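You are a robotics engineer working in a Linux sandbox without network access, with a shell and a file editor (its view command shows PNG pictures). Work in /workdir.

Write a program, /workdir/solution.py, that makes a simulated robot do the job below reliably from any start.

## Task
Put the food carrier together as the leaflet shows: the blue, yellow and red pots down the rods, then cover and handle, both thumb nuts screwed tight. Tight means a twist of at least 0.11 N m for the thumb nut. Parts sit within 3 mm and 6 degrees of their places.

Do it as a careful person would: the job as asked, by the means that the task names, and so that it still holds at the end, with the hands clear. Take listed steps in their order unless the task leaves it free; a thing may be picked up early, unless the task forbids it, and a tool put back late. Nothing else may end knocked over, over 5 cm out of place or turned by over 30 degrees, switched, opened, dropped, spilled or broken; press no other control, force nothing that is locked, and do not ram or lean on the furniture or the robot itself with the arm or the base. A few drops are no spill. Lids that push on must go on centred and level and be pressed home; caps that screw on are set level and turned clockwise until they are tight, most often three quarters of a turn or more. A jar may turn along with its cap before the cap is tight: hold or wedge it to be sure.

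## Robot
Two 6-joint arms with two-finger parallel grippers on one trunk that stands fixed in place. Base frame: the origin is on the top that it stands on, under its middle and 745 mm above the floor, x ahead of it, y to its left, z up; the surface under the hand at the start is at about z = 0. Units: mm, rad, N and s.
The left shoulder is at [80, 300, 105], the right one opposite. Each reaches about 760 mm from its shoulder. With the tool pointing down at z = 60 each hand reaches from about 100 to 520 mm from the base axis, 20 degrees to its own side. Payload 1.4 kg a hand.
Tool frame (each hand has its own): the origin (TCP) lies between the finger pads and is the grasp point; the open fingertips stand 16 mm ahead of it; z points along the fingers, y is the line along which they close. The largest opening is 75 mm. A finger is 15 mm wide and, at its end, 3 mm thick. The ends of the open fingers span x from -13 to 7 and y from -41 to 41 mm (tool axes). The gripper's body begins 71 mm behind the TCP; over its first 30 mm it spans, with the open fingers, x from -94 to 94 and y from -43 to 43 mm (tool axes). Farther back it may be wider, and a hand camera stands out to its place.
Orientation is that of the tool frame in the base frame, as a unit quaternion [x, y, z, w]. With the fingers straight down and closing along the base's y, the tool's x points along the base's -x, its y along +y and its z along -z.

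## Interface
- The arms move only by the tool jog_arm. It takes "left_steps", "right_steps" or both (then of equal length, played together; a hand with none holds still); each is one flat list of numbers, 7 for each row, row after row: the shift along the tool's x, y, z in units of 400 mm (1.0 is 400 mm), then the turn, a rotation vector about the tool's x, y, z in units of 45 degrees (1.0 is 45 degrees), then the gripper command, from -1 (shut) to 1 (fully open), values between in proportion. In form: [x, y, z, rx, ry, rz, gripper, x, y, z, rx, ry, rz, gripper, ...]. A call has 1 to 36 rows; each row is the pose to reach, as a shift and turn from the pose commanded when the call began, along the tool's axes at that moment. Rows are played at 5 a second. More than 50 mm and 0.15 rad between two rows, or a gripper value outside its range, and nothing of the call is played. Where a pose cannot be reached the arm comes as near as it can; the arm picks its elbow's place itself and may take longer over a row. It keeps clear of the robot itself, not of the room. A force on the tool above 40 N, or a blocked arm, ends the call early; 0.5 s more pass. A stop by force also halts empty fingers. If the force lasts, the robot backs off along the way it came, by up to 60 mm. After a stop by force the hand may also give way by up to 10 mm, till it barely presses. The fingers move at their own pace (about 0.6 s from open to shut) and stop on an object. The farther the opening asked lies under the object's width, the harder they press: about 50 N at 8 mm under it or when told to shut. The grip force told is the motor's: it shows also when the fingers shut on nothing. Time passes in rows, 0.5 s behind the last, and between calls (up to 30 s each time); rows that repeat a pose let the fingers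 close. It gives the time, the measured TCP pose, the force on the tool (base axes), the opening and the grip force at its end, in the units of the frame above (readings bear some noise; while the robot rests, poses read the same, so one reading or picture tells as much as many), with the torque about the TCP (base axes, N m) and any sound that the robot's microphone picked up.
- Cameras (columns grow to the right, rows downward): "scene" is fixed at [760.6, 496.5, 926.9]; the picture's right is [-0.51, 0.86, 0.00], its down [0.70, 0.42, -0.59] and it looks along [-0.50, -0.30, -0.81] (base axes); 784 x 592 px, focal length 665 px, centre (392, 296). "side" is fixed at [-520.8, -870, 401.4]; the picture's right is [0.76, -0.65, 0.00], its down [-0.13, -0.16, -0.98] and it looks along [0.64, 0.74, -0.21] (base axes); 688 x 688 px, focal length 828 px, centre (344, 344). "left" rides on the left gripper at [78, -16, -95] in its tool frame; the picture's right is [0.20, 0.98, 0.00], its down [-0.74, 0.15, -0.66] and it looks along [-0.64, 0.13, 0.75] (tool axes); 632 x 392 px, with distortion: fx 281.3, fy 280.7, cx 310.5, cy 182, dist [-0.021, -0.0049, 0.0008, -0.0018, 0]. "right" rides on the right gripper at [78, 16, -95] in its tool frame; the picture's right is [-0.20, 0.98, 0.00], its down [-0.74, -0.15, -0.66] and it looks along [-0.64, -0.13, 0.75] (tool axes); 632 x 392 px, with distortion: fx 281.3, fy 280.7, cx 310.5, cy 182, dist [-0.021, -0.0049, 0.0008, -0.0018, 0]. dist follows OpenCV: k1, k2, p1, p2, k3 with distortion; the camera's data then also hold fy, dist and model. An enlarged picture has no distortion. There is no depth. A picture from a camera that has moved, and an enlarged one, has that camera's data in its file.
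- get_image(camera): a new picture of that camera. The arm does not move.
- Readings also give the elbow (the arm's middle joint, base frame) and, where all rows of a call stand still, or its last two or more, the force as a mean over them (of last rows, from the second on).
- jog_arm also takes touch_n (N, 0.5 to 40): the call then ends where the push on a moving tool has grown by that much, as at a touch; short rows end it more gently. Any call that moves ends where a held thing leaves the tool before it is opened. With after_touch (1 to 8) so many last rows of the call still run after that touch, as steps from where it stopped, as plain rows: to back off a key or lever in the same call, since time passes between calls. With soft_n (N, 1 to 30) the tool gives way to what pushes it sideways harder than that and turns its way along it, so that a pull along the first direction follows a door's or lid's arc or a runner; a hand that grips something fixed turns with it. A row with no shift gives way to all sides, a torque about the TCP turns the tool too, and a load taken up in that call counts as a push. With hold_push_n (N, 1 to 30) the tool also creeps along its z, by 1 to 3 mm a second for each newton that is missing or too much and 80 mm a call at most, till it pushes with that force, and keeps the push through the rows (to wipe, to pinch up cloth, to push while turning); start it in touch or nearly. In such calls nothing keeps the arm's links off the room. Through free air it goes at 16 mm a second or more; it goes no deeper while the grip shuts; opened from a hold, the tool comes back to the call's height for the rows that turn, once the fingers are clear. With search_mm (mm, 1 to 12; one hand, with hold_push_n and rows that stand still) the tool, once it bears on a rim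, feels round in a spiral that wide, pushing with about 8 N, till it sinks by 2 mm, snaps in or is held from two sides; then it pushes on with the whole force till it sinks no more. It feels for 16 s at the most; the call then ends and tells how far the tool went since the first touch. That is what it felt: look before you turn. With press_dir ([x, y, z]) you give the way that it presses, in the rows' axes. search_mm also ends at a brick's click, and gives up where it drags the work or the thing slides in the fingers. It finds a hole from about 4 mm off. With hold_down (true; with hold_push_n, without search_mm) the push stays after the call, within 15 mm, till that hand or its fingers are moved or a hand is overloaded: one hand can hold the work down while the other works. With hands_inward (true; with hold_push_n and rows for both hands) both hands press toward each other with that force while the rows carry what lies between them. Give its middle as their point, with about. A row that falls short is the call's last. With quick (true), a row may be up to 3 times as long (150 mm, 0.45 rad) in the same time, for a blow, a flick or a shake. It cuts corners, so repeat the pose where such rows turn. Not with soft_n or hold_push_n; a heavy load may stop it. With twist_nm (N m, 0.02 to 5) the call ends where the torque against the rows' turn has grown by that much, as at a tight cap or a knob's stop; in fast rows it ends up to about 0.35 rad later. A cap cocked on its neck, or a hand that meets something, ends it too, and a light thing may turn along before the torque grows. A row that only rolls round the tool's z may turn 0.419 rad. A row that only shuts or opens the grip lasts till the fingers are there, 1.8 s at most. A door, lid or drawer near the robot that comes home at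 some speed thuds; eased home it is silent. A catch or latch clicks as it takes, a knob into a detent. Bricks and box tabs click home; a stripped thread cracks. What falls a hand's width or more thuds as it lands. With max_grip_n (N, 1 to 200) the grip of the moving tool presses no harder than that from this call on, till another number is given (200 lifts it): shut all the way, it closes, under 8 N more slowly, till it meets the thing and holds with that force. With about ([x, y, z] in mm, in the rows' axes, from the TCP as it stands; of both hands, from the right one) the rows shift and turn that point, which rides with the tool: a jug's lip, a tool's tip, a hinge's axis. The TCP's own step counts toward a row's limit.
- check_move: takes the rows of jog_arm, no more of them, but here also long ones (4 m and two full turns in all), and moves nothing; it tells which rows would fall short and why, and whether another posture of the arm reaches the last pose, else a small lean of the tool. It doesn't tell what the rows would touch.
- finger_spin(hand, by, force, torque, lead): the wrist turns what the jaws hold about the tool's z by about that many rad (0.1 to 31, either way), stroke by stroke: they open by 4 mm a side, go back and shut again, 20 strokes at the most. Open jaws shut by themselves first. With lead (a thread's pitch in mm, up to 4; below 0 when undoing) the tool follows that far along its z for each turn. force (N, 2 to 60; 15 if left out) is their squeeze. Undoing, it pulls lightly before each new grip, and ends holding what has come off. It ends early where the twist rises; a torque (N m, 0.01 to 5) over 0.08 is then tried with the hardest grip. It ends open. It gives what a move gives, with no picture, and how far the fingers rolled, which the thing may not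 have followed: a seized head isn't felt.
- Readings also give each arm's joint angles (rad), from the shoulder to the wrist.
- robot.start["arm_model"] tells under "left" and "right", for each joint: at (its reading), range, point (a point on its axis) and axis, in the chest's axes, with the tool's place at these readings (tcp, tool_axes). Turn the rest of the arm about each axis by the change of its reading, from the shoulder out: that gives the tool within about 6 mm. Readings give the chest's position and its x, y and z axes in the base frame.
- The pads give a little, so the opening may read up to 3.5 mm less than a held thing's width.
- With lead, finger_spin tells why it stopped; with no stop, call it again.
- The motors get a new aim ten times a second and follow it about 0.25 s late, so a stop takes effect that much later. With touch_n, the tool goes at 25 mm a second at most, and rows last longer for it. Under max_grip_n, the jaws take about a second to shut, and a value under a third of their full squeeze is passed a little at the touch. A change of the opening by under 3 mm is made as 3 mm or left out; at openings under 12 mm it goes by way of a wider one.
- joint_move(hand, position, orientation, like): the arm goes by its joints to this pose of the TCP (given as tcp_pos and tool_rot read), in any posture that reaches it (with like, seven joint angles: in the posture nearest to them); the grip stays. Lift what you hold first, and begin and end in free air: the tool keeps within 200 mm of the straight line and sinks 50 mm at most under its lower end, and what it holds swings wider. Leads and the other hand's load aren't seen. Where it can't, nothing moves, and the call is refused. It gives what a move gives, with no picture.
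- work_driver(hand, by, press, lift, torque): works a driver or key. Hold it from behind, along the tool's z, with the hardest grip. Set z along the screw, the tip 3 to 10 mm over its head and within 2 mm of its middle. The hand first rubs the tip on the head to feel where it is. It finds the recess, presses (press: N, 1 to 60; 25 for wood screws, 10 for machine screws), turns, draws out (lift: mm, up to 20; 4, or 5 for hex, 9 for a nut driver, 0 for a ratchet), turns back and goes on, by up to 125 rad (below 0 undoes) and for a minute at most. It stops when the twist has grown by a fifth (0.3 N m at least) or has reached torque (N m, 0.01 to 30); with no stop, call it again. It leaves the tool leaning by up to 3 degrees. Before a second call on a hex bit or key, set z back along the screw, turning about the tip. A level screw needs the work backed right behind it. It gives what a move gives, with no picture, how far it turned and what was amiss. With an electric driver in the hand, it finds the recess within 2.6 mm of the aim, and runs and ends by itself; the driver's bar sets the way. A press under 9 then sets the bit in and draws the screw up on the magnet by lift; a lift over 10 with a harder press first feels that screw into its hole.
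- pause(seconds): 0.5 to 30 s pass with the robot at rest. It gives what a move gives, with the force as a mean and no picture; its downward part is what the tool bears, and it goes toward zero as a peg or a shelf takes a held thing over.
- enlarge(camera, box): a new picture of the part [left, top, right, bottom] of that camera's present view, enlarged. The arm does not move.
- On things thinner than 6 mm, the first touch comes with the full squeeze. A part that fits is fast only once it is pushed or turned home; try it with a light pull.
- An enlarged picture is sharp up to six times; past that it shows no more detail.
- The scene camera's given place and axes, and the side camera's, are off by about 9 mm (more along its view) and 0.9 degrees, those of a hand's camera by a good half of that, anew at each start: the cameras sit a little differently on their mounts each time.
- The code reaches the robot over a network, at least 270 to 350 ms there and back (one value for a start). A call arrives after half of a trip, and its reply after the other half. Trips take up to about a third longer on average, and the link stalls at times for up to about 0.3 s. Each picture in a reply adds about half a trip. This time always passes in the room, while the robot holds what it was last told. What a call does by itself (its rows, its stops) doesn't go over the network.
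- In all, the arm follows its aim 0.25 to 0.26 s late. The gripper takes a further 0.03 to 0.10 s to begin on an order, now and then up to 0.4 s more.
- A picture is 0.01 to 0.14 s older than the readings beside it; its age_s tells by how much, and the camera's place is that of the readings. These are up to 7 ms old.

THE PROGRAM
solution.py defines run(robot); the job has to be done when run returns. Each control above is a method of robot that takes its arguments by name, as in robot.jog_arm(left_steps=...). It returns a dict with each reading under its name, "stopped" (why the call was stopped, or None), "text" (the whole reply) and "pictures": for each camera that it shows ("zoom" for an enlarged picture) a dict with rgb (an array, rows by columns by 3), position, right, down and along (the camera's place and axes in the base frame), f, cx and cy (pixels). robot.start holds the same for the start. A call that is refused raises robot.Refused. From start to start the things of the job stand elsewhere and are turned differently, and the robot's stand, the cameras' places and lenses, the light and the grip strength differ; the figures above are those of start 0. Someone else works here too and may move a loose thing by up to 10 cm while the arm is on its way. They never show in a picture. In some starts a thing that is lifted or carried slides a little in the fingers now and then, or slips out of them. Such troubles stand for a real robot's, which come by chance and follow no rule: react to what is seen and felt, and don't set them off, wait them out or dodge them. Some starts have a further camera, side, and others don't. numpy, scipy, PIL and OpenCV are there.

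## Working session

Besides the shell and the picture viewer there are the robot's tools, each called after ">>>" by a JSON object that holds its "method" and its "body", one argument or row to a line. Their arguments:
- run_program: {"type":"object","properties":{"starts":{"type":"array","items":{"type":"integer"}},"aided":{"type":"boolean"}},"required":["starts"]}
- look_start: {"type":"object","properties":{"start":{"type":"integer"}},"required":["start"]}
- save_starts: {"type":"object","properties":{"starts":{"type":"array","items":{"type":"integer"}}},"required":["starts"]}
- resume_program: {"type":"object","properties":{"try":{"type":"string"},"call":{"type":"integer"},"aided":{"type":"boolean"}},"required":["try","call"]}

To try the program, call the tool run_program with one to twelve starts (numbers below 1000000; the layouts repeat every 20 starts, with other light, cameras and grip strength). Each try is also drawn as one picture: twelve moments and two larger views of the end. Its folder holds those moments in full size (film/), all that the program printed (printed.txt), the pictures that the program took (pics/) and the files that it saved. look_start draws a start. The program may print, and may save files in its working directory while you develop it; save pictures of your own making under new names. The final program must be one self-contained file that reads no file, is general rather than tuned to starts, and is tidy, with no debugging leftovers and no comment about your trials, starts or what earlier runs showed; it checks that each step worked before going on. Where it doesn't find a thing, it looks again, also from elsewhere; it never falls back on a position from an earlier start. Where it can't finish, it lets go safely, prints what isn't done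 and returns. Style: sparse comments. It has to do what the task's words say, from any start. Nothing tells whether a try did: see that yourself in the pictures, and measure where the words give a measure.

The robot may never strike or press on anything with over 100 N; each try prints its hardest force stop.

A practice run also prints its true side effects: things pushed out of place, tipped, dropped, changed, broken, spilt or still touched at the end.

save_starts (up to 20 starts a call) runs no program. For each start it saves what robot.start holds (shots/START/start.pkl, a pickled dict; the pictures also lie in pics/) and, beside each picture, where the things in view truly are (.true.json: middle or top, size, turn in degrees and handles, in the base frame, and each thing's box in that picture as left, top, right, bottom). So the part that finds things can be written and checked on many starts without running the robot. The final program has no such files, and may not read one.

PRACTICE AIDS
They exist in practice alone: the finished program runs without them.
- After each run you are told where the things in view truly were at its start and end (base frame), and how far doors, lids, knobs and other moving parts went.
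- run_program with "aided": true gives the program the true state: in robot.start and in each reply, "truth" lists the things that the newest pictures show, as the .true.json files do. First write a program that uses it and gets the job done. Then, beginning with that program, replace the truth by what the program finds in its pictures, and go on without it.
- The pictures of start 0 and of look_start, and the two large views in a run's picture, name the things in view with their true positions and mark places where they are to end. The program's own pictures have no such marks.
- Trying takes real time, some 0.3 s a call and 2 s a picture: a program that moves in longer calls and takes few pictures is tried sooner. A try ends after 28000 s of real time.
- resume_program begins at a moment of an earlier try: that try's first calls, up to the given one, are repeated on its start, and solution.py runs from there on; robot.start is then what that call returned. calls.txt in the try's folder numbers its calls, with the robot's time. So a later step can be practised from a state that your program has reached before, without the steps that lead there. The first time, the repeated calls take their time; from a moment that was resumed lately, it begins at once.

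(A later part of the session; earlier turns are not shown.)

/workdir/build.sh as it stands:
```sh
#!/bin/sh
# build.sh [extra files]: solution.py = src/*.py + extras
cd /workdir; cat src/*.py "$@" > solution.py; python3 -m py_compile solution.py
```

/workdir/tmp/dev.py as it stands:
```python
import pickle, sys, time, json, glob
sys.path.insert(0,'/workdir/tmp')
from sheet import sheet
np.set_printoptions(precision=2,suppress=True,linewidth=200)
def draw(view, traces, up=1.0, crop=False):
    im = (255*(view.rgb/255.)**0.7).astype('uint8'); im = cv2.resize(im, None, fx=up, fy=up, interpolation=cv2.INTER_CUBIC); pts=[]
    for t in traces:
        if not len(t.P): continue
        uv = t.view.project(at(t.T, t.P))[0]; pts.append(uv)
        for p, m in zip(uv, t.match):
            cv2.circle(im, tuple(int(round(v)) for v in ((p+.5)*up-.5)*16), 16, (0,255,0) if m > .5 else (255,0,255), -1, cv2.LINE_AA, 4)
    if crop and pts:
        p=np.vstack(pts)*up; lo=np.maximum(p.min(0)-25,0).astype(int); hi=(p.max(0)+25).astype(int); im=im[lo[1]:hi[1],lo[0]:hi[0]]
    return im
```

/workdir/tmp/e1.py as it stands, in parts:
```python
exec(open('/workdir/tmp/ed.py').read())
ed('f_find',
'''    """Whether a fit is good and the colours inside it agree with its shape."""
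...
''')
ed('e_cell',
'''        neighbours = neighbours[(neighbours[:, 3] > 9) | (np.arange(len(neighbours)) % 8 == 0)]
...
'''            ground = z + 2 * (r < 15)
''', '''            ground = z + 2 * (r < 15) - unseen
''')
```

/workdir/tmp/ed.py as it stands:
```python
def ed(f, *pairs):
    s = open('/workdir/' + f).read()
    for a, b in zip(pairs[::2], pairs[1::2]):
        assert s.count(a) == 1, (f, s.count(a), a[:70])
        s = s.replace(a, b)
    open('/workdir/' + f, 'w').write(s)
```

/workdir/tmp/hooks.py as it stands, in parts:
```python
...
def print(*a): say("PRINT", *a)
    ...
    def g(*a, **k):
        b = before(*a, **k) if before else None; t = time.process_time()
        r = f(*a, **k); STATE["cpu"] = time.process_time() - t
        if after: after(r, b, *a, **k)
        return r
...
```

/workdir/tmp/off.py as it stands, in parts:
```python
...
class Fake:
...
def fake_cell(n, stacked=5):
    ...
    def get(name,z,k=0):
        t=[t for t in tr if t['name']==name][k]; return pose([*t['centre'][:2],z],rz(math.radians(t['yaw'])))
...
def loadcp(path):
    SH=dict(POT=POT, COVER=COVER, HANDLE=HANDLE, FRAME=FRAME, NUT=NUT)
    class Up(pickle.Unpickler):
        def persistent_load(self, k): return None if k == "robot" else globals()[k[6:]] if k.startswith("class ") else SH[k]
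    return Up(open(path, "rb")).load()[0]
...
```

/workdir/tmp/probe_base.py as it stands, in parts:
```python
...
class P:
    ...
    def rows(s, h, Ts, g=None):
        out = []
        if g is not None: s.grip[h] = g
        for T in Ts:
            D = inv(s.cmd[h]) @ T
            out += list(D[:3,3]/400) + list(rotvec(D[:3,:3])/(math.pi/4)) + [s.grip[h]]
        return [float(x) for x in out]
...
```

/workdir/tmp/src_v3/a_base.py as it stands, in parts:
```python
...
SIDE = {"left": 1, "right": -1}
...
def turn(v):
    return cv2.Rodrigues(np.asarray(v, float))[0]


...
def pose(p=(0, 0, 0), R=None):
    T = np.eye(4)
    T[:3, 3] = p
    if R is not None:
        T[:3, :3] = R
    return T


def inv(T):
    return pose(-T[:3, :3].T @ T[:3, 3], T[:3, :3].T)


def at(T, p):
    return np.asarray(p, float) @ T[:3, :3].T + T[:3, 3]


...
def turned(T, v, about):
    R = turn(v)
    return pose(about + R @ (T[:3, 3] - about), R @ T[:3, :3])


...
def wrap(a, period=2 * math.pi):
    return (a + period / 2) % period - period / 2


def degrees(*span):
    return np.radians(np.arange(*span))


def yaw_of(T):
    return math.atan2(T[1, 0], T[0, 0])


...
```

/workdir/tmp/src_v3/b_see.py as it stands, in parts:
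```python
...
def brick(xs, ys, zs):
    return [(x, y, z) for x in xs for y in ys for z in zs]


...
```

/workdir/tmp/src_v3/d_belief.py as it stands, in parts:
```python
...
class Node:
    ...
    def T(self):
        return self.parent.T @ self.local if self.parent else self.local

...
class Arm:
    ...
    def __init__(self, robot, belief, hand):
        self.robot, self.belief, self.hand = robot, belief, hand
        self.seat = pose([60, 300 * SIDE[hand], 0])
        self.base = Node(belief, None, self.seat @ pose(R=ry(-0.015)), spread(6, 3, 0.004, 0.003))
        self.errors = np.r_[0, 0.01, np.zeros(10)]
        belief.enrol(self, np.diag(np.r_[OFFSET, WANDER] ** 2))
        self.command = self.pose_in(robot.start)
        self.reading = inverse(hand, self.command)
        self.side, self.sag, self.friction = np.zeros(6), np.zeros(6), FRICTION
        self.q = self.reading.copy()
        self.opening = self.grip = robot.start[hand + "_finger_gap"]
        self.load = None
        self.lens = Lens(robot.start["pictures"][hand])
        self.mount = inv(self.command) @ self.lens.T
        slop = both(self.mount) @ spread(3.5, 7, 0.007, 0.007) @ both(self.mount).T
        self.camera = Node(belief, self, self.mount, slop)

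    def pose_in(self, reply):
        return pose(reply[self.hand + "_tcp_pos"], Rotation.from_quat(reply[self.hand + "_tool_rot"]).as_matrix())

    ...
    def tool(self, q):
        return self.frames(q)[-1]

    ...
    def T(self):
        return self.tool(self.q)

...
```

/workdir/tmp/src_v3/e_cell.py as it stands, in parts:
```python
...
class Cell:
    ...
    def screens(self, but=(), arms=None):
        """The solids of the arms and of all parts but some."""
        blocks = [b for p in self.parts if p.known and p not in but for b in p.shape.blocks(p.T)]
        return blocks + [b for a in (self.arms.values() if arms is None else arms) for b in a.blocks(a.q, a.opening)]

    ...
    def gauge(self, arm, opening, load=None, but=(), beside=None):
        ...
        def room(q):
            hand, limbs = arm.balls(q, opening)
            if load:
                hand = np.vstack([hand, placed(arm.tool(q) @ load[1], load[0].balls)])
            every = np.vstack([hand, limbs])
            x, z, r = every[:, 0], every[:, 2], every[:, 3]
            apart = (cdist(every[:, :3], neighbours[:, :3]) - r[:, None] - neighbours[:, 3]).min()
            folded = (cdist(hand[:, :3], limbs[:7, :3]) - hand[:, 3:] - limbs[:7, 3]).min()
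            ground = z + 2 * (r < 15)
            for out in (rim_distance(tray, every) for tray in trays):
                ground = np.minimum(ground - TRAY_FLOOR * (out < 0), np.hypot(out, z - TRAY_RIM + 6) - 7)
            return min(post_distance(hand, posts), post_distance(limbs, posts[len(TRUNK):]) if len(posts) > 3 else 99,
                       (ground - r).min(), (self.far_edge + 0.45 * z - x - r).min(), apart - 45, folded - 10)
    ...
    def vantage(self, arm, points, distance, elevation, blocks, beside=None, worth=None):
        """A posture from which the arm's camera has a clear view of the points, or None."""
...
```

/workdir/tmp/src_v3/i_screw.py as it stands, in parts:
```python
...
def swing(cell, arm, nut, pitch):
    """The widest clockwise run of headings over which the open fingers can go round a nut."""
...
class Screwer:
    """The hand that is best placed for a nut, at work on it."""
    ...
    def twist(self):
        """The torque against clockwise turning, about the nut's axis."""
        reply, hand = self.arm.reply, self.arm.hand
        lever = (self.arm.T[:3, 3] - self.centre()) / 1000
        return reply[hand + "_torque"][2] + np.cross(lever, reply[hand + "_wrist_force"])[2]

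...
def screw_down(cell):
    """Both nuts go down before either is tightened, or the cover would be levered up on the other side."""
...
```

```bash
cd /workdir && sed -i "s#ed('f_find'#ed('src/f_find.py'#; s#ed('e_cell'#ed('src/e_cell.py'#" tmp/e1.py && python3 tmp/e1.py && ./build.sh tmp/hooks.py && echo ok && cat > tmp/t5.py <<'EOF'
exec(open('/workdir/tmp/off.py').read())
import time
cell=fake_cell(10,0); cell.handle.known=False
for a in cell.arms.values(): a.q=np.array([0.25 * SIDE[a.hand], -0.5, 1.75, 1.2, 0.0, 0.0])
for e in (60,130):
  for x in (400,220):
    for y in range(-480,641,160):
        middle=np.array([x,y]); extent=(e,e)
        points = at(pose([*middle, 20]), 0.7 * np.array(brick(*[(-e, 0, e) for e in extent], (0, 20))))
        arm=min(cell.arms.values(), key=lambda a: abs(a.seat[1, 3] - middle[1])); t=time.time()
        q=cell.vantage(arm, points, 170 + extent[0], 1.0, cell.screens((), []), beside=[])
        print(e,x,y,arm.hand, None if q is None else ((arm.tool(q)@arm.camera.local)[:3,3].round(), arm.tool(q)[:3,3].round()), '%.1f'%(time.time()-t))
EOF
python3 tmp/t5.py
```

```text
ok
60 400 -480 right None 0.4
60 400 -320 right None 0.5
60 400 -160 right None 0.5
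60 400 0 left None 0.4
60 400 160 left None 0.5
60 400 320 left None 0.5
60 400 480 left None 0.5
60 400 640 left None 0.3
60 220 -480 right None 0.4
60 220 -320 right None 0.2
60 220 -160 right None 0.3
60 220 0 left None 0.5
60 220 160 left None 0.3
60 220 320 left None 0.2
60 220 480 left None 0.4
60 220 640 left None 0.5
130 400 -480 right None 0.3
130 400 -320 right None 0.2
130 400 -160 right None 0.2
130 400 0 left None 0.2
130 400 160 left None 0.2
130 400 320 left None 0.2
130 400 480 left None 0.3
130 400 640 left None 0.2
130 220 -480 right None 0.2
130 220 -320 right None 0.1
130 220 -160 right None 0.1
130 220 0 left None 0.2
130 220 160 left None 0.1
130 220 320 left None 0.1
130 220 480 left None 0.2
130 220 640 left None 0.3
```

```bash
cd /workdir && python3 - <<'EOF'
exec(open('/workdir/tmp/ed.py').read())
ed('src/e_cell.py', "            ground = z + 2 * (r < 15) - unseen\n", "            ground = z + 2 * (r < 15)\n            ground[:len(hand)] -= unseen\n")
EOF
python3 tmp/t5.py
```

```text
60 400 -480 right (array([ 280., -468.,  201.]), array([ 374., -462.,  119.])) 0.1
60 400 -320 right (array([ 280., -304.,  200.]), array([ 373., -308.,  116.])) 0.1
60 400 -160 right (array([ 290., -175.,  220.]), array([ 377., -178.,  130.])) 0.1
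60 400 0 left (array([351., 102., 204.]), array([378.,  25., 111.])) 0.2
60 400 160 left (array([274., 151., 222.]), array([360., 172., 135.])) 0.2
60 400 320 left (array([320., 252., 208.]), array([376., 312., 115.])) 0.1
60 400 480 left (array([354., 377., 212.]), array([381., 455., 120.])) 0.1
60 400 640 left (array([373., 511., 211.]), array([378., 606., 131.])) 0.1
60 220 -480 right (array([ 152., -383.,  213.]), array([ 196., -454.,  120.])) 0.1
60 220 -320 right (array([ 149., -225.,  206.]), array([ 199., -298.,  118.])) 0.3
60 220 -160 right (array([ 106., -117.,  200.]), array([ 189., -158.,  116.])) 0.2
60 220 0 left (array([121.,  40., 206.]), array([199.,  17., 112.])) 0.2
60 220 160 left (array([106., 171., 205.]), array([188., 158., 113.])) 0.2
60 220 320 left (array([152., 227., 209.]), array([201., 299., 121.])) 0.3
60 220 480 left (array([151., 385., 215.]), array([201., 452., 124.])) 0.1
60 220 640 left (array([189., 517., 209.]), array([216., 603., 125.])) 0.1
130 400 -480 right (array([ 206., -434.,  236.]), array([ 307., -451.,  164.])) 0.2
130 400 -320 right (array([ 149., -283.,  262.]), array([ 252., -299.,  194.])) 0.2
130 400 -160 right (array([ 235., -164.,  252.]), array([ 333., -174.,  176.])) 0.2
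130 400 0 left (array([244., -55., 265.]), array([320., -20., 174.])) 0.2
130 400 160 left (array([172., 269., 267.]), array([263., 223., 197.])) 0.2
130 400 320 left (array([242., 275., 248.]), array([328., 313., 167.])) 0.2
130 400 480 left (array([251., 520., 266.]), array([335., 486., 183.])) 0.2
130 400 640 left (array([254., 535., 239.]), array([337., 591., 166.])) 0.2
130 220 -480 right (array([ 133., -351.,  253.]), array([ 185., -429.,  171.])) 0.3
130 220 -320 right None 0.1
130 220 -160 right (array([  93., -110.,  261.]), array([ 164., -148.,  166.])) 0.1
130 220 0 left (array([ 50., 173., 248.]), array([123., 101., 178.])) 0.2
130 220 160 left (array([107., 102., 266.]), array([171., 148., 170.])) 0.2
130 220 320 left None 0.1
130 220 480 left (array([291., 356., 258.]), array([239., 422., 166.])) 0.3
130 220 640 left (array([323., 499., 249.]), array([260., 571., 171.])) 0.2
```

```bash
cd /workdir && cat > tmp/t6.py <<'EOF'
exec(open('/workdir/tmp/off.py').read())
import time,sys
class Mock:
    Refused=ValueError
    def __init__(s,cell):
        s.cell=cell; s.T={h:a.command.copy() for h,a in cell.arms.items()}; s.g={h:a.opening for h,a in cell.arms.items()}; s.calls=0; s.t=0; s.turned={1:0,-1:0}; s.tw=0
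    def reply(s):
        r=dict(stopped=None,text='')
        for h in s.T:
            r[h+'_tcp_pos']=s.T[h][:3,3]; r[h+'_tool_rot']=Rotation.from_matrix(s.T[h][:3,:3]).as_quat(); r[h+'_finger_gap']=s.g[h]; r[h+'_torque']=[0,0,s.tw]; r[h+'_wrist_force']=[0,0,0]
        return r
    def pause(s,seconds): return s.reply()
    def jog_arm(s,**k):
        (key,rows),=k.items(); h=key.split('_')[0]; rows=np.reshape(rows,(-1,7)); s.calls+=1; s.t+=0.2*len(rows)+0.9
        A=s.T[h]; s.T[h]=A@pose(rows[-1,:3]*400,turn(rows[-1,3:6]*math.pi/4)); s.g[h]=max((rows[-1,6]+1)*37.5,24.3)
        s.tw=0.05
        if s.g[h]<25:
            end=1 if (inv(s.cell.frame.T)@s.T[h])[0,3]>0 else -1
            hd=lambda T: math.atan2(-T[0,1],T[1,1]); s.turned[end]+=wrap(hd(A)-hd(s.T[h]))
            s.tw=0.05+np.clip((s.turned[end]-5.6*6.28)/2.4*0.22,0,0.22)
        return s.reply()
for n in sys.argv[1:]:
    cell=loadcp(f'/workdir/runs/028_start{n}/cp_second.pkl'); m=Mock(cell); cell.robot=m
    for a in cell.arms.values(): a.robot=m
    looks=[0]
    def look(self,eye): looks[0]+=1; m.t+=0.7; return True
    Screwer.look=look
    init=Screwer.__dict__.get('_i',Screwer.__init__); Screwer._i=init
    def ini(self,*a): t=time.time(); init(self,*a); print(' screwer',self.nut.name,self.arm.hand,round(math.degrees(self.pitch)),np.degrees(self.swing[[0,-1]]).round(),'%.1fs'%(time.time()-t),'calls',m.calls,'t',round(m.t))
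    Screwer.__init__=ini
    try: screw_down(cell)
    except Trouble as e: print('FAIL',e)
    print(n,'frame',cell.frame.T[:2,3],math.degrees(yaw_of(cell.frame.T)),'calls',m.calls,'looks',looks,'t',m.t,m.turned)
EOF
python3 tmp/t6.py 3 4 5 6 7 8 9 11 12
```

```text
 screwer first thumb nut left 40 [  7. -73.] 0.3s calls 0 t 0
 screwer second thumb nut right 50 [106.  -4.] 0.4s calls 44 t 237
 screwer first thumb nut left 40 [  7. -73.] 0.3s calls 113 t 615
 screwer second thumb nut right 50 [106.  -4.] 0.4s calls 154 t 802
3 frame [402.78 177.29] 80.24390852549335 calls 162 looks [94] t 832.4000000000013 {1: 37.34261216958019, -1: 37.43745521087624}
 screwer first thumb nut left 40 [ -6. -76.] 0.3s calls 0 t 0
 screwer second thumb nut right 50 [108.  -7.] 0.4s calls 50 t 259
 screwer first thumb nut left 40 [ -6. -76.] 0.3s calls 118 t 635
 screwer second thumb nut right 50 [108.  -7.] 0.4s calls 162 t 836
4 frame [392.03 161.49] 64.44841799581235 calls 170 looks [97] t 866.7000000000008 {1: 37.32897104011491, -1: 37.44633844816988}
 screwer first thumb nut left 25 [ 26. -19.] 0.3s calls 0 t 0
 screwer second thumb nut left 30 [ 28. -92.] 0.5s calls 77 t 323
 screwer first thumb nut left 25 [ 26. -19.] 0.3s calls 143 t 687
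 screwer second thumb nut left 30 [ 28. -92.] 0.5s calls 193 t 902
5 frame [390.67 113.47] 9.381884583402451 calls 199 looks [119] t 923.0000000000024 {1: 37.34680592373746, -1: 37.45352864970298}
 screwer first thumb nut left 40 [ 26. -89.] 0.4s calls 0 t 0
 screwer second thumb nut right 40 [106.  -9.] 0.4s calls 32 t 207
 screwer first thumb nut left 40 [ 26. -89.] 0.3s calls 100 t 575
 screwer second thumb nut right 40 [106.  -9.] 0.4s calls 139 t 758
6 frame [370.    97.38] 98.21919556628742 calls 146 looks [81] t 787.1000000000009 {1: 37.32268203839404, -1: 37.4270073421163}
 screwer first thumb nut left 35 [ 21. -89.] 0.4s calls 0 t 0
 screwer second thumb nut right 40 [102. -13.] 0.4s calls 34 t 214
 screwer first thumb nut left 35 [ 21. -89.] 0.3s calls 101 t 577
 screwer second thumb nut right 40 [102. -13.] 0.4s calls 141 t 767
7 frame [374.78 120.43] 94.87019268262648 calls 149 looks [84] t 794.9000000000009 {1: 37.3289044063428, -1: 37.45522296552115}
 screwer first thumb nut left 40 [ 19. -91.] 0.4s calls 0 t 0
 screwer second thumb nut right 40 [104. -16.] 0.4s calls 34 t 214
 screwer first thumb nut left 40 [ 19. -91.] 0.4s calls 102 t 584
 screwer second thumb nut right 40 [104. -16.] 0.5s calls 140 t 761
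8 frame [375.99  78.07] 92.3803102354267 calls 147 looks [82] t 789.9000000000016 {1: 37.32649805324647, -1: 37.45056238302271}
 screwer first thumb nut left 30 [  38. -102.] 0.4s calls 0 t 0
 screwer second thumb nut right 45 [100.  20.] 0.4s calls 28 t 195
 screwer first thumb nut left 30 [  38. -102.] 0.4s calls 111 t 610
 screwer second thumb nut right 45 [100.  20.] 0.4s calls 149 t 788
9 frame [387.81  64.05] 125.66007643247879 calls 156 looks [91] t 817.5000000000008 {1: 37.33031050166476, -1: 37.440473709740054}
 screwer first thumb nut left 25 [ 32. -78.] 0.4s calls 0 t 0
 screwer second thumb nut right 50 [98.  8.] 0.3s calls 34 t 204
 screwer first thumb nut left 25 [ 32. -78.] 0.3s calls 111 t 595
 screwer second thumb nut right 50 [98.  8.] 0.4s calls 149 t 769
11 frame [395.41 163.52] 111.70160127365885 calls 156 looks [91] t 796.5000000000013 {1: 37.30521319664769, -1: 37.438926798763454}
 screwer first thumb nut left 30 [  4. -76.] 0.3s calls 0 t 0
 screwer second thumb nut right 50 [111.  -9.] 0.4s calls 44 t 236
 screwer first thumb nut left 30 [  4. -76.] 0.3s calls 112 t 617
 screwer second thumb nut right 50 [111.  -9.] 0.4s calls 154 t 810
12 frame [380.83 162.59] 83.87314092185552 calls 161 looks [93] t 837.600000000002 {1: 37.31272414968015, -1: 37.46650595863353}
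```

```bash
cd /workdir && ./build.sh tmp/hooks.py
```

```text
(no output)
```

>>> {"method": "run_program", "body": {
  "starts": [0,1,2,10,13,14,15,16,17,18,19,5],
  "aided": true
}}

```text
start 0: the program ran to its end; ended at 1434 s after 651 calls; force stops 0; side effects: none; picture: runs/029_start0/film.png
truly, at the start (base frame, mm): carrier frame middle [389.0, 76.0, 76.0], turned 127.0 degrees; blue enamel pot middle [320.0, -133.0, 27.0], turned 0.0 degrees; yellow enamel pot middle [308.0, 550.0, 27.0], turned 0.0 degrees; red enamel pot middle [307.0, 400.0, 27.0], turned 0.0 degrees; enamel cover middle [320.0, -283.0, 20.0], turned 0.0 degrees; carrying handle middle [442.0, 475.0, 32.0], turned -90.0 degrees; thumb nut middle [452.0, -148.0, 13.0], turned -90.0 degrees; thumb nut middle [452.0, -228.0, 13.0], turned -90.0 degrees; cover tray middle [355.0, -208.0, 6.0], turned -90.0 degrees; pot tray middle [342.0, 475.0, 6.0], turned -90.0 degrees; food carrier leaflet middle [605.0, 127.0, 133.0], turned -90.0 degrees; linen tray middle [505.0, -203.0, -157.0], turned -90.0 degrees; brown carton front bottom flap middle [86.0, 237.0, -161.0], turned to 0.0 degrees (shut 90.0, open 0.0)
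truly, at the end (base frame, mm): carrier frame middle [392.0, 89.0, 76.0], turned 91.0 degrees; blue enamel pot middle [392.0, 88.0, 28.0], turned -89.0 degrees; yellow enamel pot middle [392.0, 88.0, 68.0], turned -89.0 degrees; red enamel pot middle [392.0, 88.0, 108.0], turned -89.0 degrees; enamel cover middle [393.0, 89.0, 138.0], turned 91.0 degrees; carrying handle middle [393.0, 89.0, 165.0], turned 91.0 degrees; thumb nut middle [393.0, 17.0, 149.0], turned -154.0 degrees; thumb nut middle [391.0, 161.0, 151.0], turned -155.0 degrees; pot tray middle [342.0, 475.0, 6.0], turned -90.0 degrees; cover tray middle [355.0, -208.0, 6.0], turned -90.0 degrees; balcony door left sash middle [289.0, 741.0, 362.0], slid to 0.0 (shut 0.0, open 600.0); food carrier leaflet middle [605.0, 127.0, 133.0], turned -90.0 degrees
truly, parts that move: brown carton front bottom flap turns from 90 (shut) to 0 (open) degrees: 0 at the start, 0 to 0 on the way, 0 at the end; balcony door left sash slides from 0 (shut) to 600 (open) mm: 0 at the start, 0 to 0 on the way, 0 at the end

start 1: the program ran to its end; ended at 1440 s after 844 calls; force stops 0; side effects: none; picture: runs/029_start1/film.png
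truly, at the start (base frame, mm): carrier frame middle [389.0, 165.0, 76.0], turned -72.0 degrees; blue enamel pot middle [320.0, -83.0, 27.0], turned 0.0 degrees; yellow enamel pot middle [305.0, 605.0, 27.0], turned 2.0 degrees; red enamel pot middle [310.0, 455.0, 27.0], turned 2.0 degrees; enamel cover middle [320.0, -233.0, 20.0], turned 0.0 degrees; carrying handle middle [443.0, 535.0, 32.0], turned -88.0 degrees; thumb nut middle [452.0, -98.0, 13.0], turned -90.0 degrees; thumb nut middle [452.0, -178.0, 13.0], turned -90.0 degrees; cover tray middle [355.0, -158.0, 6.0], turned -90.0 degrees; food carrier leaflet middle [609.0, 262.0, 133.0], turned -91.0 degrees; pot tray middle [343.0, 532.0, 6.0], turned -88.0 degrees; pane tray middle [200.0, -153.0, -149.0], turned -90.0 degrees
truly, at the end (base frame, mm): carrier frame middle [389.0, 165.0, 76.0], turned -72.0 degrees; blue enamel pot middle [390.0, 166.0, 28.0], turned -71.0 degrees; yellow enamel pot middle [391.0, 165.0, 68.0], turned -72.0 degrees; red enamel pot middle [390.0, 166.0, 108.0], turned -71.0 degrees; enamel cover middle [390.0, 165.0, 138.0], turned 108.0 degrees; carrying handle middle [390.0, 165.0, 164.0], turned 109.0 degrees; thumb nut middle [537.0, 14.0, 12.0], turned 43.0 degrees; thumb nut middle [366.0, 234.0, 155.0], turned -102.0 degrees; pot tray middle [343.0, 532.0, 6.0], turned -88.0 degrees; cover tray middle [355.0, -158.0, 6.0], turned -90.0 degrees; food carrier leaflet middle [609.0, 262.0, 133.0], turned -91.0 degrees
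truly, parts that move: balcony door left sash slides from 0 (shut) to 600 (open) mm: 0 at the start, 0 to 0 on the way, 0 at the end

start 2: the program ran to its end; ended at 1686 s after 730 calls; force stops 0; side effects: none; picture: runs/029_start2/film.png
truly, at the start (base frame, mm): carrier frame middle [389.0, 120.0, 76.0], turned -177.0 degrees; blue enamel pot middle [317.0, -117.0, 27.0], turned 1.0 degrees; yellow enamel pot middle [308.0, 553.0, 27.0], turned 2.0 degrees; red enamel pot middle [313.0, 403.0, 27.0], turned 2.0 degrees; enamel cover middle [319.0, -267.0, 20.0], turned 1.0 degrees; carrying handle middle [445.0, 482.0, 32.0], turned -88.0 degrees; thumb nut middle [449.0, -130.0, 13.0], turned -89.0 degrees; thumb nut middle [450.0, -210.0, 13.0], turned -89.0 degrees; cover tray middle [353.0, -192.0, 6.0], turned -89.0 degrees; pot tray middle [345.0, 479.0, 6.0], turned -88.0 degrees; food carrier leaflet middle [611.0, 113.0, 133.0], turned -90.0 degrees; airlock tray middle [505.0, 127.0, -277.0], turned -90.0 degrees
truly, at the end (base frame, mm): carrier frame middle [376.0, 108.0, 76.0], turned 138.0 degrees; blue enamel pot middle [376.0, 108.0, 28.0], turned -42.0 degrees; yellow enamel pot middle [376.0, 108.0, 67.0], turned -42.0 degrees; red enamel pot middle [377.0, 108.0, 107.0], turned -42.0 degrees; enamel cover middle [376.0, 109.0, 137.0], turned -42.0 degrees; carrying handle middle [376.0, 109.0, 164.0], turned 138.0 degrees; thumb nut middle [323.0, 157.0, 149.0], turned 169.0 degrees; thumb nut middle [430.0, 60.0, 149.0], turned -127.0 degrees; pot tray middle [345.0, 479.0, 6.0], turned -88.0 degrees; cover tray middle [353.0, -192.0, 6.0], turned -89.0 degrees; balcony door left sash middle [289.0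, 741.0, 362.0], slid to 0.0 (shut 0.0, open 600.0); food carrier leaflet middle [611.0, 113.0, 133.0], turned -90.0 degrees
truly, parts that move: balcony door left sash slides from 0 (shut) to 600 (open) mm: 0 at the start, 0 to 0 on the way, 0 at the end

start 10: the program ran to its end; ended at 2588 s after 1131 calls; force stops 0; side effects: none; picture: runs/029_start10/film.png
truly, at the start (base frame, mm): carrier frame middle [390.0, 73.0, 76.0], turned -19.0 degrees; blue enamel pot middle [320.0, -133.0, 27.0], turned 0.0 degrees; yellow enamel pot middle [320.0, 537.0, 27.0], turned 0.0 degrees; red enamel pot middle [301.0, 380.0, 27.0], turned 13.0 degrees; enamel cover middle [320.0, -283.0, 20.0], turned 0.0 degrees; carrying handle middle [455.0, 462.0, 32.0], turned -90.0 degrees; thumb nut middle [452.0, -148.0, 13.0], turned -90.0 degrees; thumb nut middle [452.0, -228.0, 13.0], turned -90.0 degrees; cover tray middle [355.0, -208.0, 6.0], turned -90.0 degrees; pot tray middle [355.0, 462.0, 6.0], turned -90.0 degrees; grooved pillar middle [296.0, -313.0, -110.0], turned -90.0 degrees; food carrier leaflet middle [605.0, 127.0, 133.0], turned -90.0 degrees; grooved pillar middle [232.0, -313.0, -110.0], turned -90.0 degrees; linen tray middle [505.0, -203.0, -157.0], turned -90.0 degrees; pane tray middle [200.0, -203.0, -149.0], turned -90.0 degrees
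truly, at the end (base frame, mm): carrier frame middle [444.0, 134.0, 76.0], turned 170.0 degrees; blue enamel pot middle [444.0, 134.0, 28.0], turned 170.0 degrees; yellow enamel pot middle [444.0, 134.0, 67.0], turned 170.0 degrees; red enamel pot middle [444.0, 133.0, 107.0], turned 170.0 degrees; enamel cover middle [444.0, 132.0, 137.0], turned 170.0 degrees; carrying handle middle [446.0, 134.0, 164.0], turned -11.0 degrees; thumb nut middle [374.0, 147.0, 149.0], turned 57.0 degrees; thumb nut middle [515.0, 120.0, 149.0], turned 173.0 degrees; pot tray middle [355.0, 462.0, 6.0], turned -90.0 degrees; cover tray middle [355.0, -208.0, 6.0], turned -90.0 degrees; grooved pillar middle [296.0, -313.0, -110.0], turned -90.0 degrees; grooved pillar middle [232.0, -313.0, -110.0], turned -90.0 degrees; balcony door left sash middle [289.0, 741.0, 362.0], slid to 0.0 (shut 0.0, open 600.0); food carrier leaflet middle [622.0, 123.0, 133.0], turned -88.0 degrees
truly, parts that move: balcony door left sash slides from 0 (shut) to 600 (open) mm: 0 at the start, 0 to 0 on the way, 0 at the end

start 13: the program ran to its end; ended at 1 s after 3 calls; force stops 0; side effects: none; picture: runs/029_start13/film.png
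truly, at the start (base frame, mm): carrier frame middle [368.0, 158.0, 76.0], turned -81.0 degrees; blue enamel pot middle [320.0, -133.0, 27.0], turned 0.0 degrees; yellow enamel pot middle [320.0, 537.0, 27.0], turned 0.0 degrees; red enamel pot middle [320.0, 387.0, 27.0], turned 0.0 degrees; enamel cover middle [320.0, -283.0, 20.0], turned 0.0 degrees; carrying handle middle [455.0, 462.0, 32.0], turned -90.0 degrees; thumb nut middle [452.0, -148.0, 13.0], turned -90.0 degrees; thumb nut middle [452.0, -228.0, 13.0], turned -90.0 degrees; cover tray middle [355.0, -208.0, 6.0], turned -90.0 degrees; pot tray middle [355.0, 462.0, 6.0], turned -90.0 degrees; grooved pillar middle [296.0, -313.0, -110.0], turned -90.0 degrees; food carrier leaflet middle [609.0, 120.0, 133.0], turned -90.0 degrees; grooved pillar middle [232.0, -313.0, -110.0], turned -90.0 degrees; folded teal t-shirt middle [506.0, -198.0, -127.0], turned -89.0 degrees; folded teal t-shirt middle [505.0, -206.0, -148.0], turned -91.0 degrees; linen tray middle [505.0, -203.0, -157.0], turned -90.0 degrees
truly, at the end (base frame, mm): carrier frame middle [368.0, 158.0, 76.0], turned -81.0 degrees; blue enamel pot middle [320.0, -133.0, 27.0], turned 0.0 degrees; yellow enamel pot middle [320.0, 537.0, 27.0], turned 0.0 degrees; red enamel pot middle [320.0, 387.0, 27.0], turned 0.0 degrees; enamel cover middle [320.0, -283.0, 20.0], turned 0.0 degrees; carrying handle middle [455.0, 462.0, 32.0], turned -90.0 degrees; thumb nut middle [452.0, -148.0, 13.0], turned -90.0 degrees; thumb nut middle [452.0, -228.0, 13.0], turned -90.0 degrees; cover tray middle [355.0, -208.0, 6.0], turned -90.0 degrees; pot tray middle [355.0, 462.0, 6.0], turned -90.0 degrees; grooved pillar middle [296.0,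 -313.0, -110.0], turned -90.0 degrees; food carrier leaflet middle [609.0, 120.0, 133.0], turned -90.0 degrees; grooved pillar middle [232.0, -313.0, -110.0], turned -90.0 degrees; folded teal t-shirt middle [506.0, -198.0, -127.0], turned -89.0 degrees; folded teal t-shirt middle [505.0, -206.0, -148.0], turned -91.0 degrees; linen tray middle [505.0, -203.0, -157.0], turned -90.0 degrees

start 14: the program ran to its end; ended at 1751 s after 720 calls; force stops 0; side effects: none; picture: runs/029_start14/film.png
truly, at the start (base frame, mm): carrier frame middle [392.0, 142.0, 76.0], turned -97.0 degrees; blue enamel pot middle [320.0, -133.0, 27.0], turned 0.0 degrees; yellow enamel pot middle [300.0, 543.0, 27.0], turned -1.0 degrees; red enamel pot middle [260.0, 382.0, 27.0], turned -88.0 degrees; enamel cover middle [320.0, -283.0, 20.0], turned 0.0 degrees; carrying handle middle [434.0, 466.0, 32.0], turned -91.0 degrees; thumb nut middle [452.0, -148.0, 13.0], turned -90.0 degrees; thumb nut middle [452.0, -228.0, 13.0], turned -90.0 degrees; cover tray middle [355.0, -208.0, 6.0], turned -90.0 degrees; pot tray middle [334.0, 467.0, 6.0], turned -91.0 degrees; food carrier leaflet middle [605.0, 127.0, 133.0], turned -90.0 degrees
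truly, at the end (base frame, mm): carrier frame middle [379.0, 141.0, 76.0], turned -142.0 degrees; blue enamel pot middle [380.0, 141.0, 27.0], turned 38.0 degrees; yellow enamel pot middle [378.0, 141.0, 67.0], turned -142.0 degrees; red enamel pot middle [379.0, 141.0, 107.0], turned -142.0 degrees; enamel cover middle [379.0, 141.0, 137.0], turned 38.0 degrees; carrying handle middle [378.0, 141.0, 164.0], turned -143.0 degrees; thumb nut middle [435.0, 186.0, 149.0], turned 139.0 degrees; thumb nut middle [322.0, 97.0, 149.0], turned -72.0 degrees; pot tray middle [334.0, 467.0, 6.0], turned -91.0 degrees; cover tray middle [355.0, -208.0, 6.0], turned -90.0 degrees; balcony door left sash middle [289.0, 741.0, 362.0], slid to 0.0 (shut 0.0, open 600.0); food carrier leaflet middle [605.0, 127.0, 133.0], turned -90.0 degrees
truly, parts that move: balcony door left sash slides from 0 (shut) to 600 (open) mm: 0 at the start, 0 to 0 on the way, 0 at the end

start 15: the program ran to its end; ended at 1941 s after 873 calls; force stops 0; side effects: none; picture: runs/029_start15/film.png
truly, at the start (base frame, mm): carrier frame middle [382.0, 63.0, 76.0], turned 109.0 degrees; blue enamel pot middle [320.0, -183.0, 27.0], turned 0.0 degrees; yellow enamel pot middle [312.0, 516.0, 27.0], turned -2.0 degrees; red enamel pot middle [308.0, 366.0, 27.0], turned -2.0 degrees; enamel cover middle [320.0, -333.0, 20.0], turned 0.0 degrees; carrying handle middle [445.0, 437.0, 32.0], turned -92.0 degrees; thumb nut middle [452.0, -198.0, 13.0], turned -90.0 degrees; thumb nut middle [452.0, -278.0, 13.0], turned -90.0 degrees; cover tray middle [355.0, -258.0, 6.0], turned -90.0 degrees; pot tray middle [345.0, 440.0, 6.0], turned -92.0 degrees; food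 carrier leaflet middle [609.0, 160.0, 133.0], turned -90.0 degrees; weights tray middle [505.0, 402.0, -282.0], turned -90.0 degrees
truly, at the end (base frame, mm): carrier frame middle [390.0, 71.0, 76.0], turned 60.0 degrees; blue enamel pot middle [390.0, 71.0, 27.0], turned -120.0 degrees; yellow enamel pot middle [390.0, 70.0, 67.0], turned -120.0 degrees; red enamel pot middle [390.0, 70.0, 107.0], turned -120.0 degrees; enamel cover middle [391.0, 71.0, 137.0], turned 60.0 degrees; carrying handle middle [392.0, 71.0, 164.0], turned 60.0 degrees; thumb nut middle [354.0, 9.0, 149.0], turned -167.0 degrees; thumb nut middle [426.0, 134.0, 149.0], turned -93.0 degrees; pot tray middle [345.0, 440.0, 6.0], turned -92.0 degrees; cover tray middle [355.0, -258.0, 6.0], turned -90.0 degrees; balcony door left sash middle [289.0, 691.0, 362.0], slid to 0.0 (shut 0.0, open 600.0); food carrier leaflet middle [609.0, 160.0, 133.0], turned -90.0 degrees
truly, parts that move: balcony door left sash slides from 0 (shut) to 600 (open) mm: 0 at the start, 0 to 0 on the way, 0 at the end

start 16: the program ran to its end; ended at 2128 s after 885 calls; force stops 0; side effects: none; picture: runs/029_start16/film.png
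truly, at the start (base frame, mm): carrier frame middle [387.0, 164.0, 76.0], turned -74.0 degrees; blue enamel pot middle [320.0, -133.0, 27.0], turned 0.0 degrees; yellow enamel pot middle [320.0, 537.0, 27.0], turned 0.0 degrees; red enamel pot middle [320.0, 387.0, 27.0], turned 0.0 degrees; enamel cover middle [320.0, -283.0, 20.0], turned 0.0 degrees; carrying handle middle [455.0, 462.0, 32.0], turned -90.0 degrees; thumb nut middle [452.0, -148.0, 13.0], turned -90.0 degrees; thumb nut middle [452.0, -228.0, 13.0], turned -90.0 degrees; cover tray middle [355.0, -208.0, 6.0], turned -90.0 degrees; pot tray middle [355.0, 462.0, 6.0], turned -90.0 degrees; food carrier leaflet middle [607.0, 121.0, 133.0], turned -89.0 degrees
truly, at the end (base frame, mm): carrier frame middle [360.0, 152.0, 76.0], turned -130.0 degrees; blue enamel pot middle [359.0, 151.0, 28.0], turned -129.0 degrees; yellow enamel pot middle [359.0, 151.0, 68.0], turned -130.0 degrees; red enamel pot middle [359.0, 151.0, 108.0], turned -129.0 degrees; enamel cover middle [360.0, 151.0, 137.0], turned -130.0 degrees; carrying handle middle [360.0, 151.0, 164.0], turned 50.0 degrees; thumb nut middle [406.0, 207.0, 149.0], turned 115.0 degrees; thumb nut middle [314.0, 96.0, 149.0], turned -177.0 degrees; pot tray middle [355.0, 462.0, 6.0], turned -90.0 degrees; cover tray middle [355.0, -208.0, 6.0], turned -90.0 degrees; balcony door left sash middle [289.0, 741.0, 362.0], slid to 0.0 (shut 0.0, open 600.0); food carrier leaflet middle [607.0, 121.0, 133.0], turned -89.0 degrees
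truly, parts that move: balcony door left sash slides from 0 (shut) to 600 (open) mm: 0 at the start, 0 to 0 on the way, 0 at the end

start 17: the program ran to its end; ended at 1880 s after 789 calls; force stops 1, the hardest at 40 N; side effects: none; picture: runs/029_start17/film.png
truly, at the start (base frame, mm): carrier frame middle [395.0, 165.0, 76.0], turned 90.0 degrees; blue enamel pot middle [320.0, -133.0, 27.0], turned 0.0 degrees; yellow enamel pot middle [320.0, 537.0, 27.0], turned 0.0 degrees; red enamel pot middle [320.0, 387.0, 27.0], turned 0.0 degrees; enamel cover middle [320.0, -283.0, 20.0], turned 0.0 degrees; carrying handle middle [455.0, 462.0, 32.0], turned -90.0 degrees; thumb nut middle [452.0, -148.0, 13.0], turned -90.0 degrees; thumb nut middle [452.0, -228.0, 13.0], turned -90.0 degrees; cover tray middle [355.0, -208.0, 6.0], turned -90.0 degrees; pot tray middle [355.0, 462.0, 6.0], turned -90.0 degrees; food carrier leaflet middle [605.0, 127.0, 133.0], turned -90.0 degrees; pane tray middle [200.0, -203.0, -149.0], turned -90.0 degrees
truly, at the end (base frame, mm): carrier frame middle [394.0, 158.0, 76.0], turned 18.0 degrees; blue enamel pot middle [395.0, 157.0, 27.0], turned 18.0 degrees; yellow enamel pot middle [393.0, 158.0, 67.0], turned -162.0 degrees; red enamel pot middle [394.0, 157.0, 107.0], turned -162.0 degrees; enamel cover middle [394.0, 156.0, 137.0], turned 18.0 degrees; carrying handle middle [395.0, 156.0, 164.0], turned -162.0 degrees; thumb nut middle [326.0, 135.0, 149.0], turned -53.0 degrees; thumb nut middle [463.0, 180.0, 149.0], turned -127.0 degrees; pot tray middle [355.0, 462.0, 6.0], turned -90.0 degrees; cover tray middle [355.0, -208.0, 6.0], turned -90.0 degrees; balcony door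 left sash middle [289.0, 741.0, 362.0], slid to 0.0 (shut 0.0, open 600.0); food carrier leaflet middle [605.0, 127.0, 133.0], turned -90.0 degrees; pane tray middle [200.0, -203.0, -149.0], turned -90.0 degrees
truly, parts that move: balcony door left sash slides from 0 (shut) to 600 (open) mm: 0 at the start, 0 to 0 on the way, 0 at the end

start 18: the program ran to its end; ended at 1934 s after 842 calls; force stops 0; side effects: none; picture: runs/029_start18/film.png
truly, at the start (base frame, mm): carrier frame middle [376.0, 121.0, 76.0], turned -73.0 degrees; blue enamel pot middle [317.0, -146.0, 27.0], turned 0.0 degrees; yellow enamel pot middle [320.0, 537.0, 27.0], turned 0.0 degrees; red enamel pot middle [320.0, 387.0, 27.0], turned 0.0 degrees; enamel cover middle [317.0, -296.0, 20.0], turned 0.0 degrees; carrying handle middle [455.0, 462.0, 32.0], turned -90.0 degrees; thumb nut middle [449.0, -161.0, 13.0], turned -90.0 degrees; thumb nut middle [449.0, -241.0, 13.0], turned -90.0 degrees; cover tray middle [352.0, -221.0, 6.0], turned -90.0 degrees; pot tray middle [355.0, 462.0, 6.0], turned -90.0 degrees; food carrier leaflet middle [605.0, 127.0, 133.0], turned -90.0 degrees
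truly, at the end (base frame, mm): carrier frame middle [421.0, 161.0, 76.0], turned 163.0 degrees; blue enamel pot middle [420.0, 161.0, 28.0], turned 163.0 degrees; yellow enamel pot middle [420.0, 161.0, 68.0], turned 163.0 degrees; red enamel pot middle [420.0, 161.0, 108.0], turned 163.0 degrees; enamel cover middle [420.0, 161.0, 138.0], turned -17.0 degrees; carrying handle middle [422.0, 161.0, 164.0], turned -18.0 degrees; thumb nut middle [490.0, 140.0, 150.0], turned 23.0 degrees; thumb nut middle [353.0, 182.0, 149.0], turned 113.0 degrees; pot tray middle [355.0, 462.0, 6.0], turned -90.0 degrees; cover tray middle [352.0, -221.0, 6.0], turned -90.0 degrees; balcony door left sash middle [289.0, 741.0, 362.0], slid to 0.0 (shut 0.0, open 600.0); food carrier leaflet middle [609.0, 126.0, 133.0], turned -90.0 degrees
truly, parts that move: balcony door left sash slides from 0 (shut) to 600 (open) mm: 0 at the start, 0 to 0 on the way, 0 at the end

start 19: the program ran to its end; ended at 1826 s after 826 calls; force stops 0; side effects: none; picture: runs/029_start19/film.png
truly, at the start (base frame, mm): carrier frame middle [378.0, 155.0, 76.0], turned 74.0 degrees; blue enamel pot middle [320.0, -133.0, 27.0], turned 0.0 degrees; yellow enamel pot middle [320.0, 537.0, 27.0], turned 0.0 degrees; red enamel pot middle [320.0, 387.0, 27.0], turned 0.0 degrees; enamel cover middle [320.0, -283.0, 20.0], turned 0.0 degrees; carrying handle middle [455.0, 462.0, 32.0], turned -90.0 degrees; thumb nut middle [452.0, -148.0, 13.0], turned -90.0 degrees; thumb nut middle [452.0, -228.0, 13.0], turned -90.0 degrees; cover tray middle [355.0, -208.0, 6.0], turned -90.0 degrees; pot tray middle [355.0, 462.0, 6.0], turned -90.0 degrees; grooved pillar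 middle [296.0, -313.0, -110.0], turned -90.0 degrees; food carrier leaflet middle [609.0, 125.0, 133.0], turned -89.0 degrees; grooved pillar middle [232.0, -313.0, -110.0], turned -90.0 degrees; folded teal t-shirt middle [506.0, -198.0, -127.0], turned -89.0 degrees; folded teal t-shirt middle [505.0, -206.0, -148.0], turned -91.0 degrees; linen tray middle [505.0, -203.0, -157.0], turned -90.0 degrees
truly, at the end (base frame, mm): carrier frame middle [386.0, 141.0, 76.0], turned 26.0 degrees; blue enamel pot middle [387.0, 141.0, 28.0], turned 25.0 degrees; yellow enamel pot middle [386.0, 142.0, 68.0], turned -155.0 degrees; red enamel pot middle [385.0, 141.0, 108.0], turned -155.0 degrees; enamel cover middle [387.0, 141.0, 137.0], turned 26.0 degrees; carrying handle middle [385.0, 141.0, 164.0], turned -155.0 degrees; thumb nut middle [321.0, 110.0, 149.0], turned -175.0 degrees; thumb nut middle [451.0, 172.0, 149.0], turned -12.0 degrees; pot tray middle [355.0, 462.0, 6.0], turned -90.0 degrees; cover tray middle [355.0, -208.0, 6.0], turned -90.0 degrees; grooved pillar middle [296.0, -313.0, -110.0], turned -90.0 degrees; grooved pillar middle [232.0, -313.0, -110.0], turned -90.0 degrees; grooved pillar middle [168.0, -313.0, -110.0], turned -90.0 degrees; balcony door left sash middle [289.0, 741.0, 362.0], slid to 0.0 (shut 0.0, open 600.0); grooved pillar middle [104.0, -313.0, -110.0], turned -90.0 degrees; food carrier leaflet middle [609.0, 125.0, 133.0], turned -89.0 degrees
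truly, parts that move: balcony door left sash slides from 0 (shut) to 600 (open) mm: 0 at the start, 0 to 0 on the way, 0 at the end

start 5: the program ran to its end; ended at 1765 s after 797 calls; force stops 0; side effects: none; picture: runs/029_start5/film.png
truly, at the start (base frame, mm): carrier frame middle [385.0, 116.0, 76.0], turned 9.0 degrees; blue enamel pot middle [320.0, -133.0, 27.0], turned 0.0 degrees; yellow enamel pot middle [310.0, 545.0, 27.0], turned -2.0 degrees; red enamel pot middle [279.0, 397.0, 27.0], turned -173.0 degrees; enamel cover middle [320.0, -283.0, 20.0], turned 0.0 degrees; carrying handle middle [442.0, 465.0, 32.0], turned -92.0 degrees; thumb nut middle [452.0, -148.0, 13.0], turned -90.0 degrees; thumb nut middle [452.0, -228.0, 13.0], turned -90.0 degrees; cover tray middle [355.0, -208.0, 6.0], turned -90.0 degrees; pot tray middle [342.0, 469.0, 6.0], turned -92.0 degrees; grooved pillar middle [296.0, -313.0, -110.0], turned -90.0 degrees; food carrier leaflet middle [605.0, 127.0, 133.0], turned -90.0 degrees; linen tray middle [505.0, -203.0, -157.0], turned -90.0 degrees; pane tray middle [200.0, -203.0, -149.0], turned -90.0 degrees
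truly, at the end (base frame, mm): carrier frame middle [383.0, 118.0, 76.0], turned -34.0 degrees; blue enamel pot middle [383.0, 118.0, 27.0], turned -35.0 degrees; yellow enamel pot middle [382.0, 118.0, 67.0], turned -35.0 degrees; red enamel pot middle [383.0, 117.0, 107.0], turned 145.0 degrees; enamel cover middle [383.0, 118.0, 137.0], turned -35.0 degrees; carrying handle middle [383.0, 117.0, 164.0], turned 145.0 degrees; thumb nut middle [442.0, 77.0, 149.0], turned -175.0 degrees; thumb nut middle [323.0, 159.0, 149.0], turned -167.0 degrees; pot tray middle [342.0, 469.0, 6.0], turned -92.0 degrees; cover tray middle [355.0, -208.0, 6.0], turned -90.0 degrees; grooved pillar middle [296.0, -313.0, -110.0], turned -90.0 degrees; balcony door left sash middle [289.0, 741.0, 362.0], slid to 0.0 (shut 0.0, open 600.0); food carrier leaflet middle [605.0, 127.0, 133.0], turned -90.0 degrees
truly, parts that move: balcony door left sash slides from 0 (shut) to 600 (open) mm: 0 at the start, 0 to 0 on the way, 0 at the end
```

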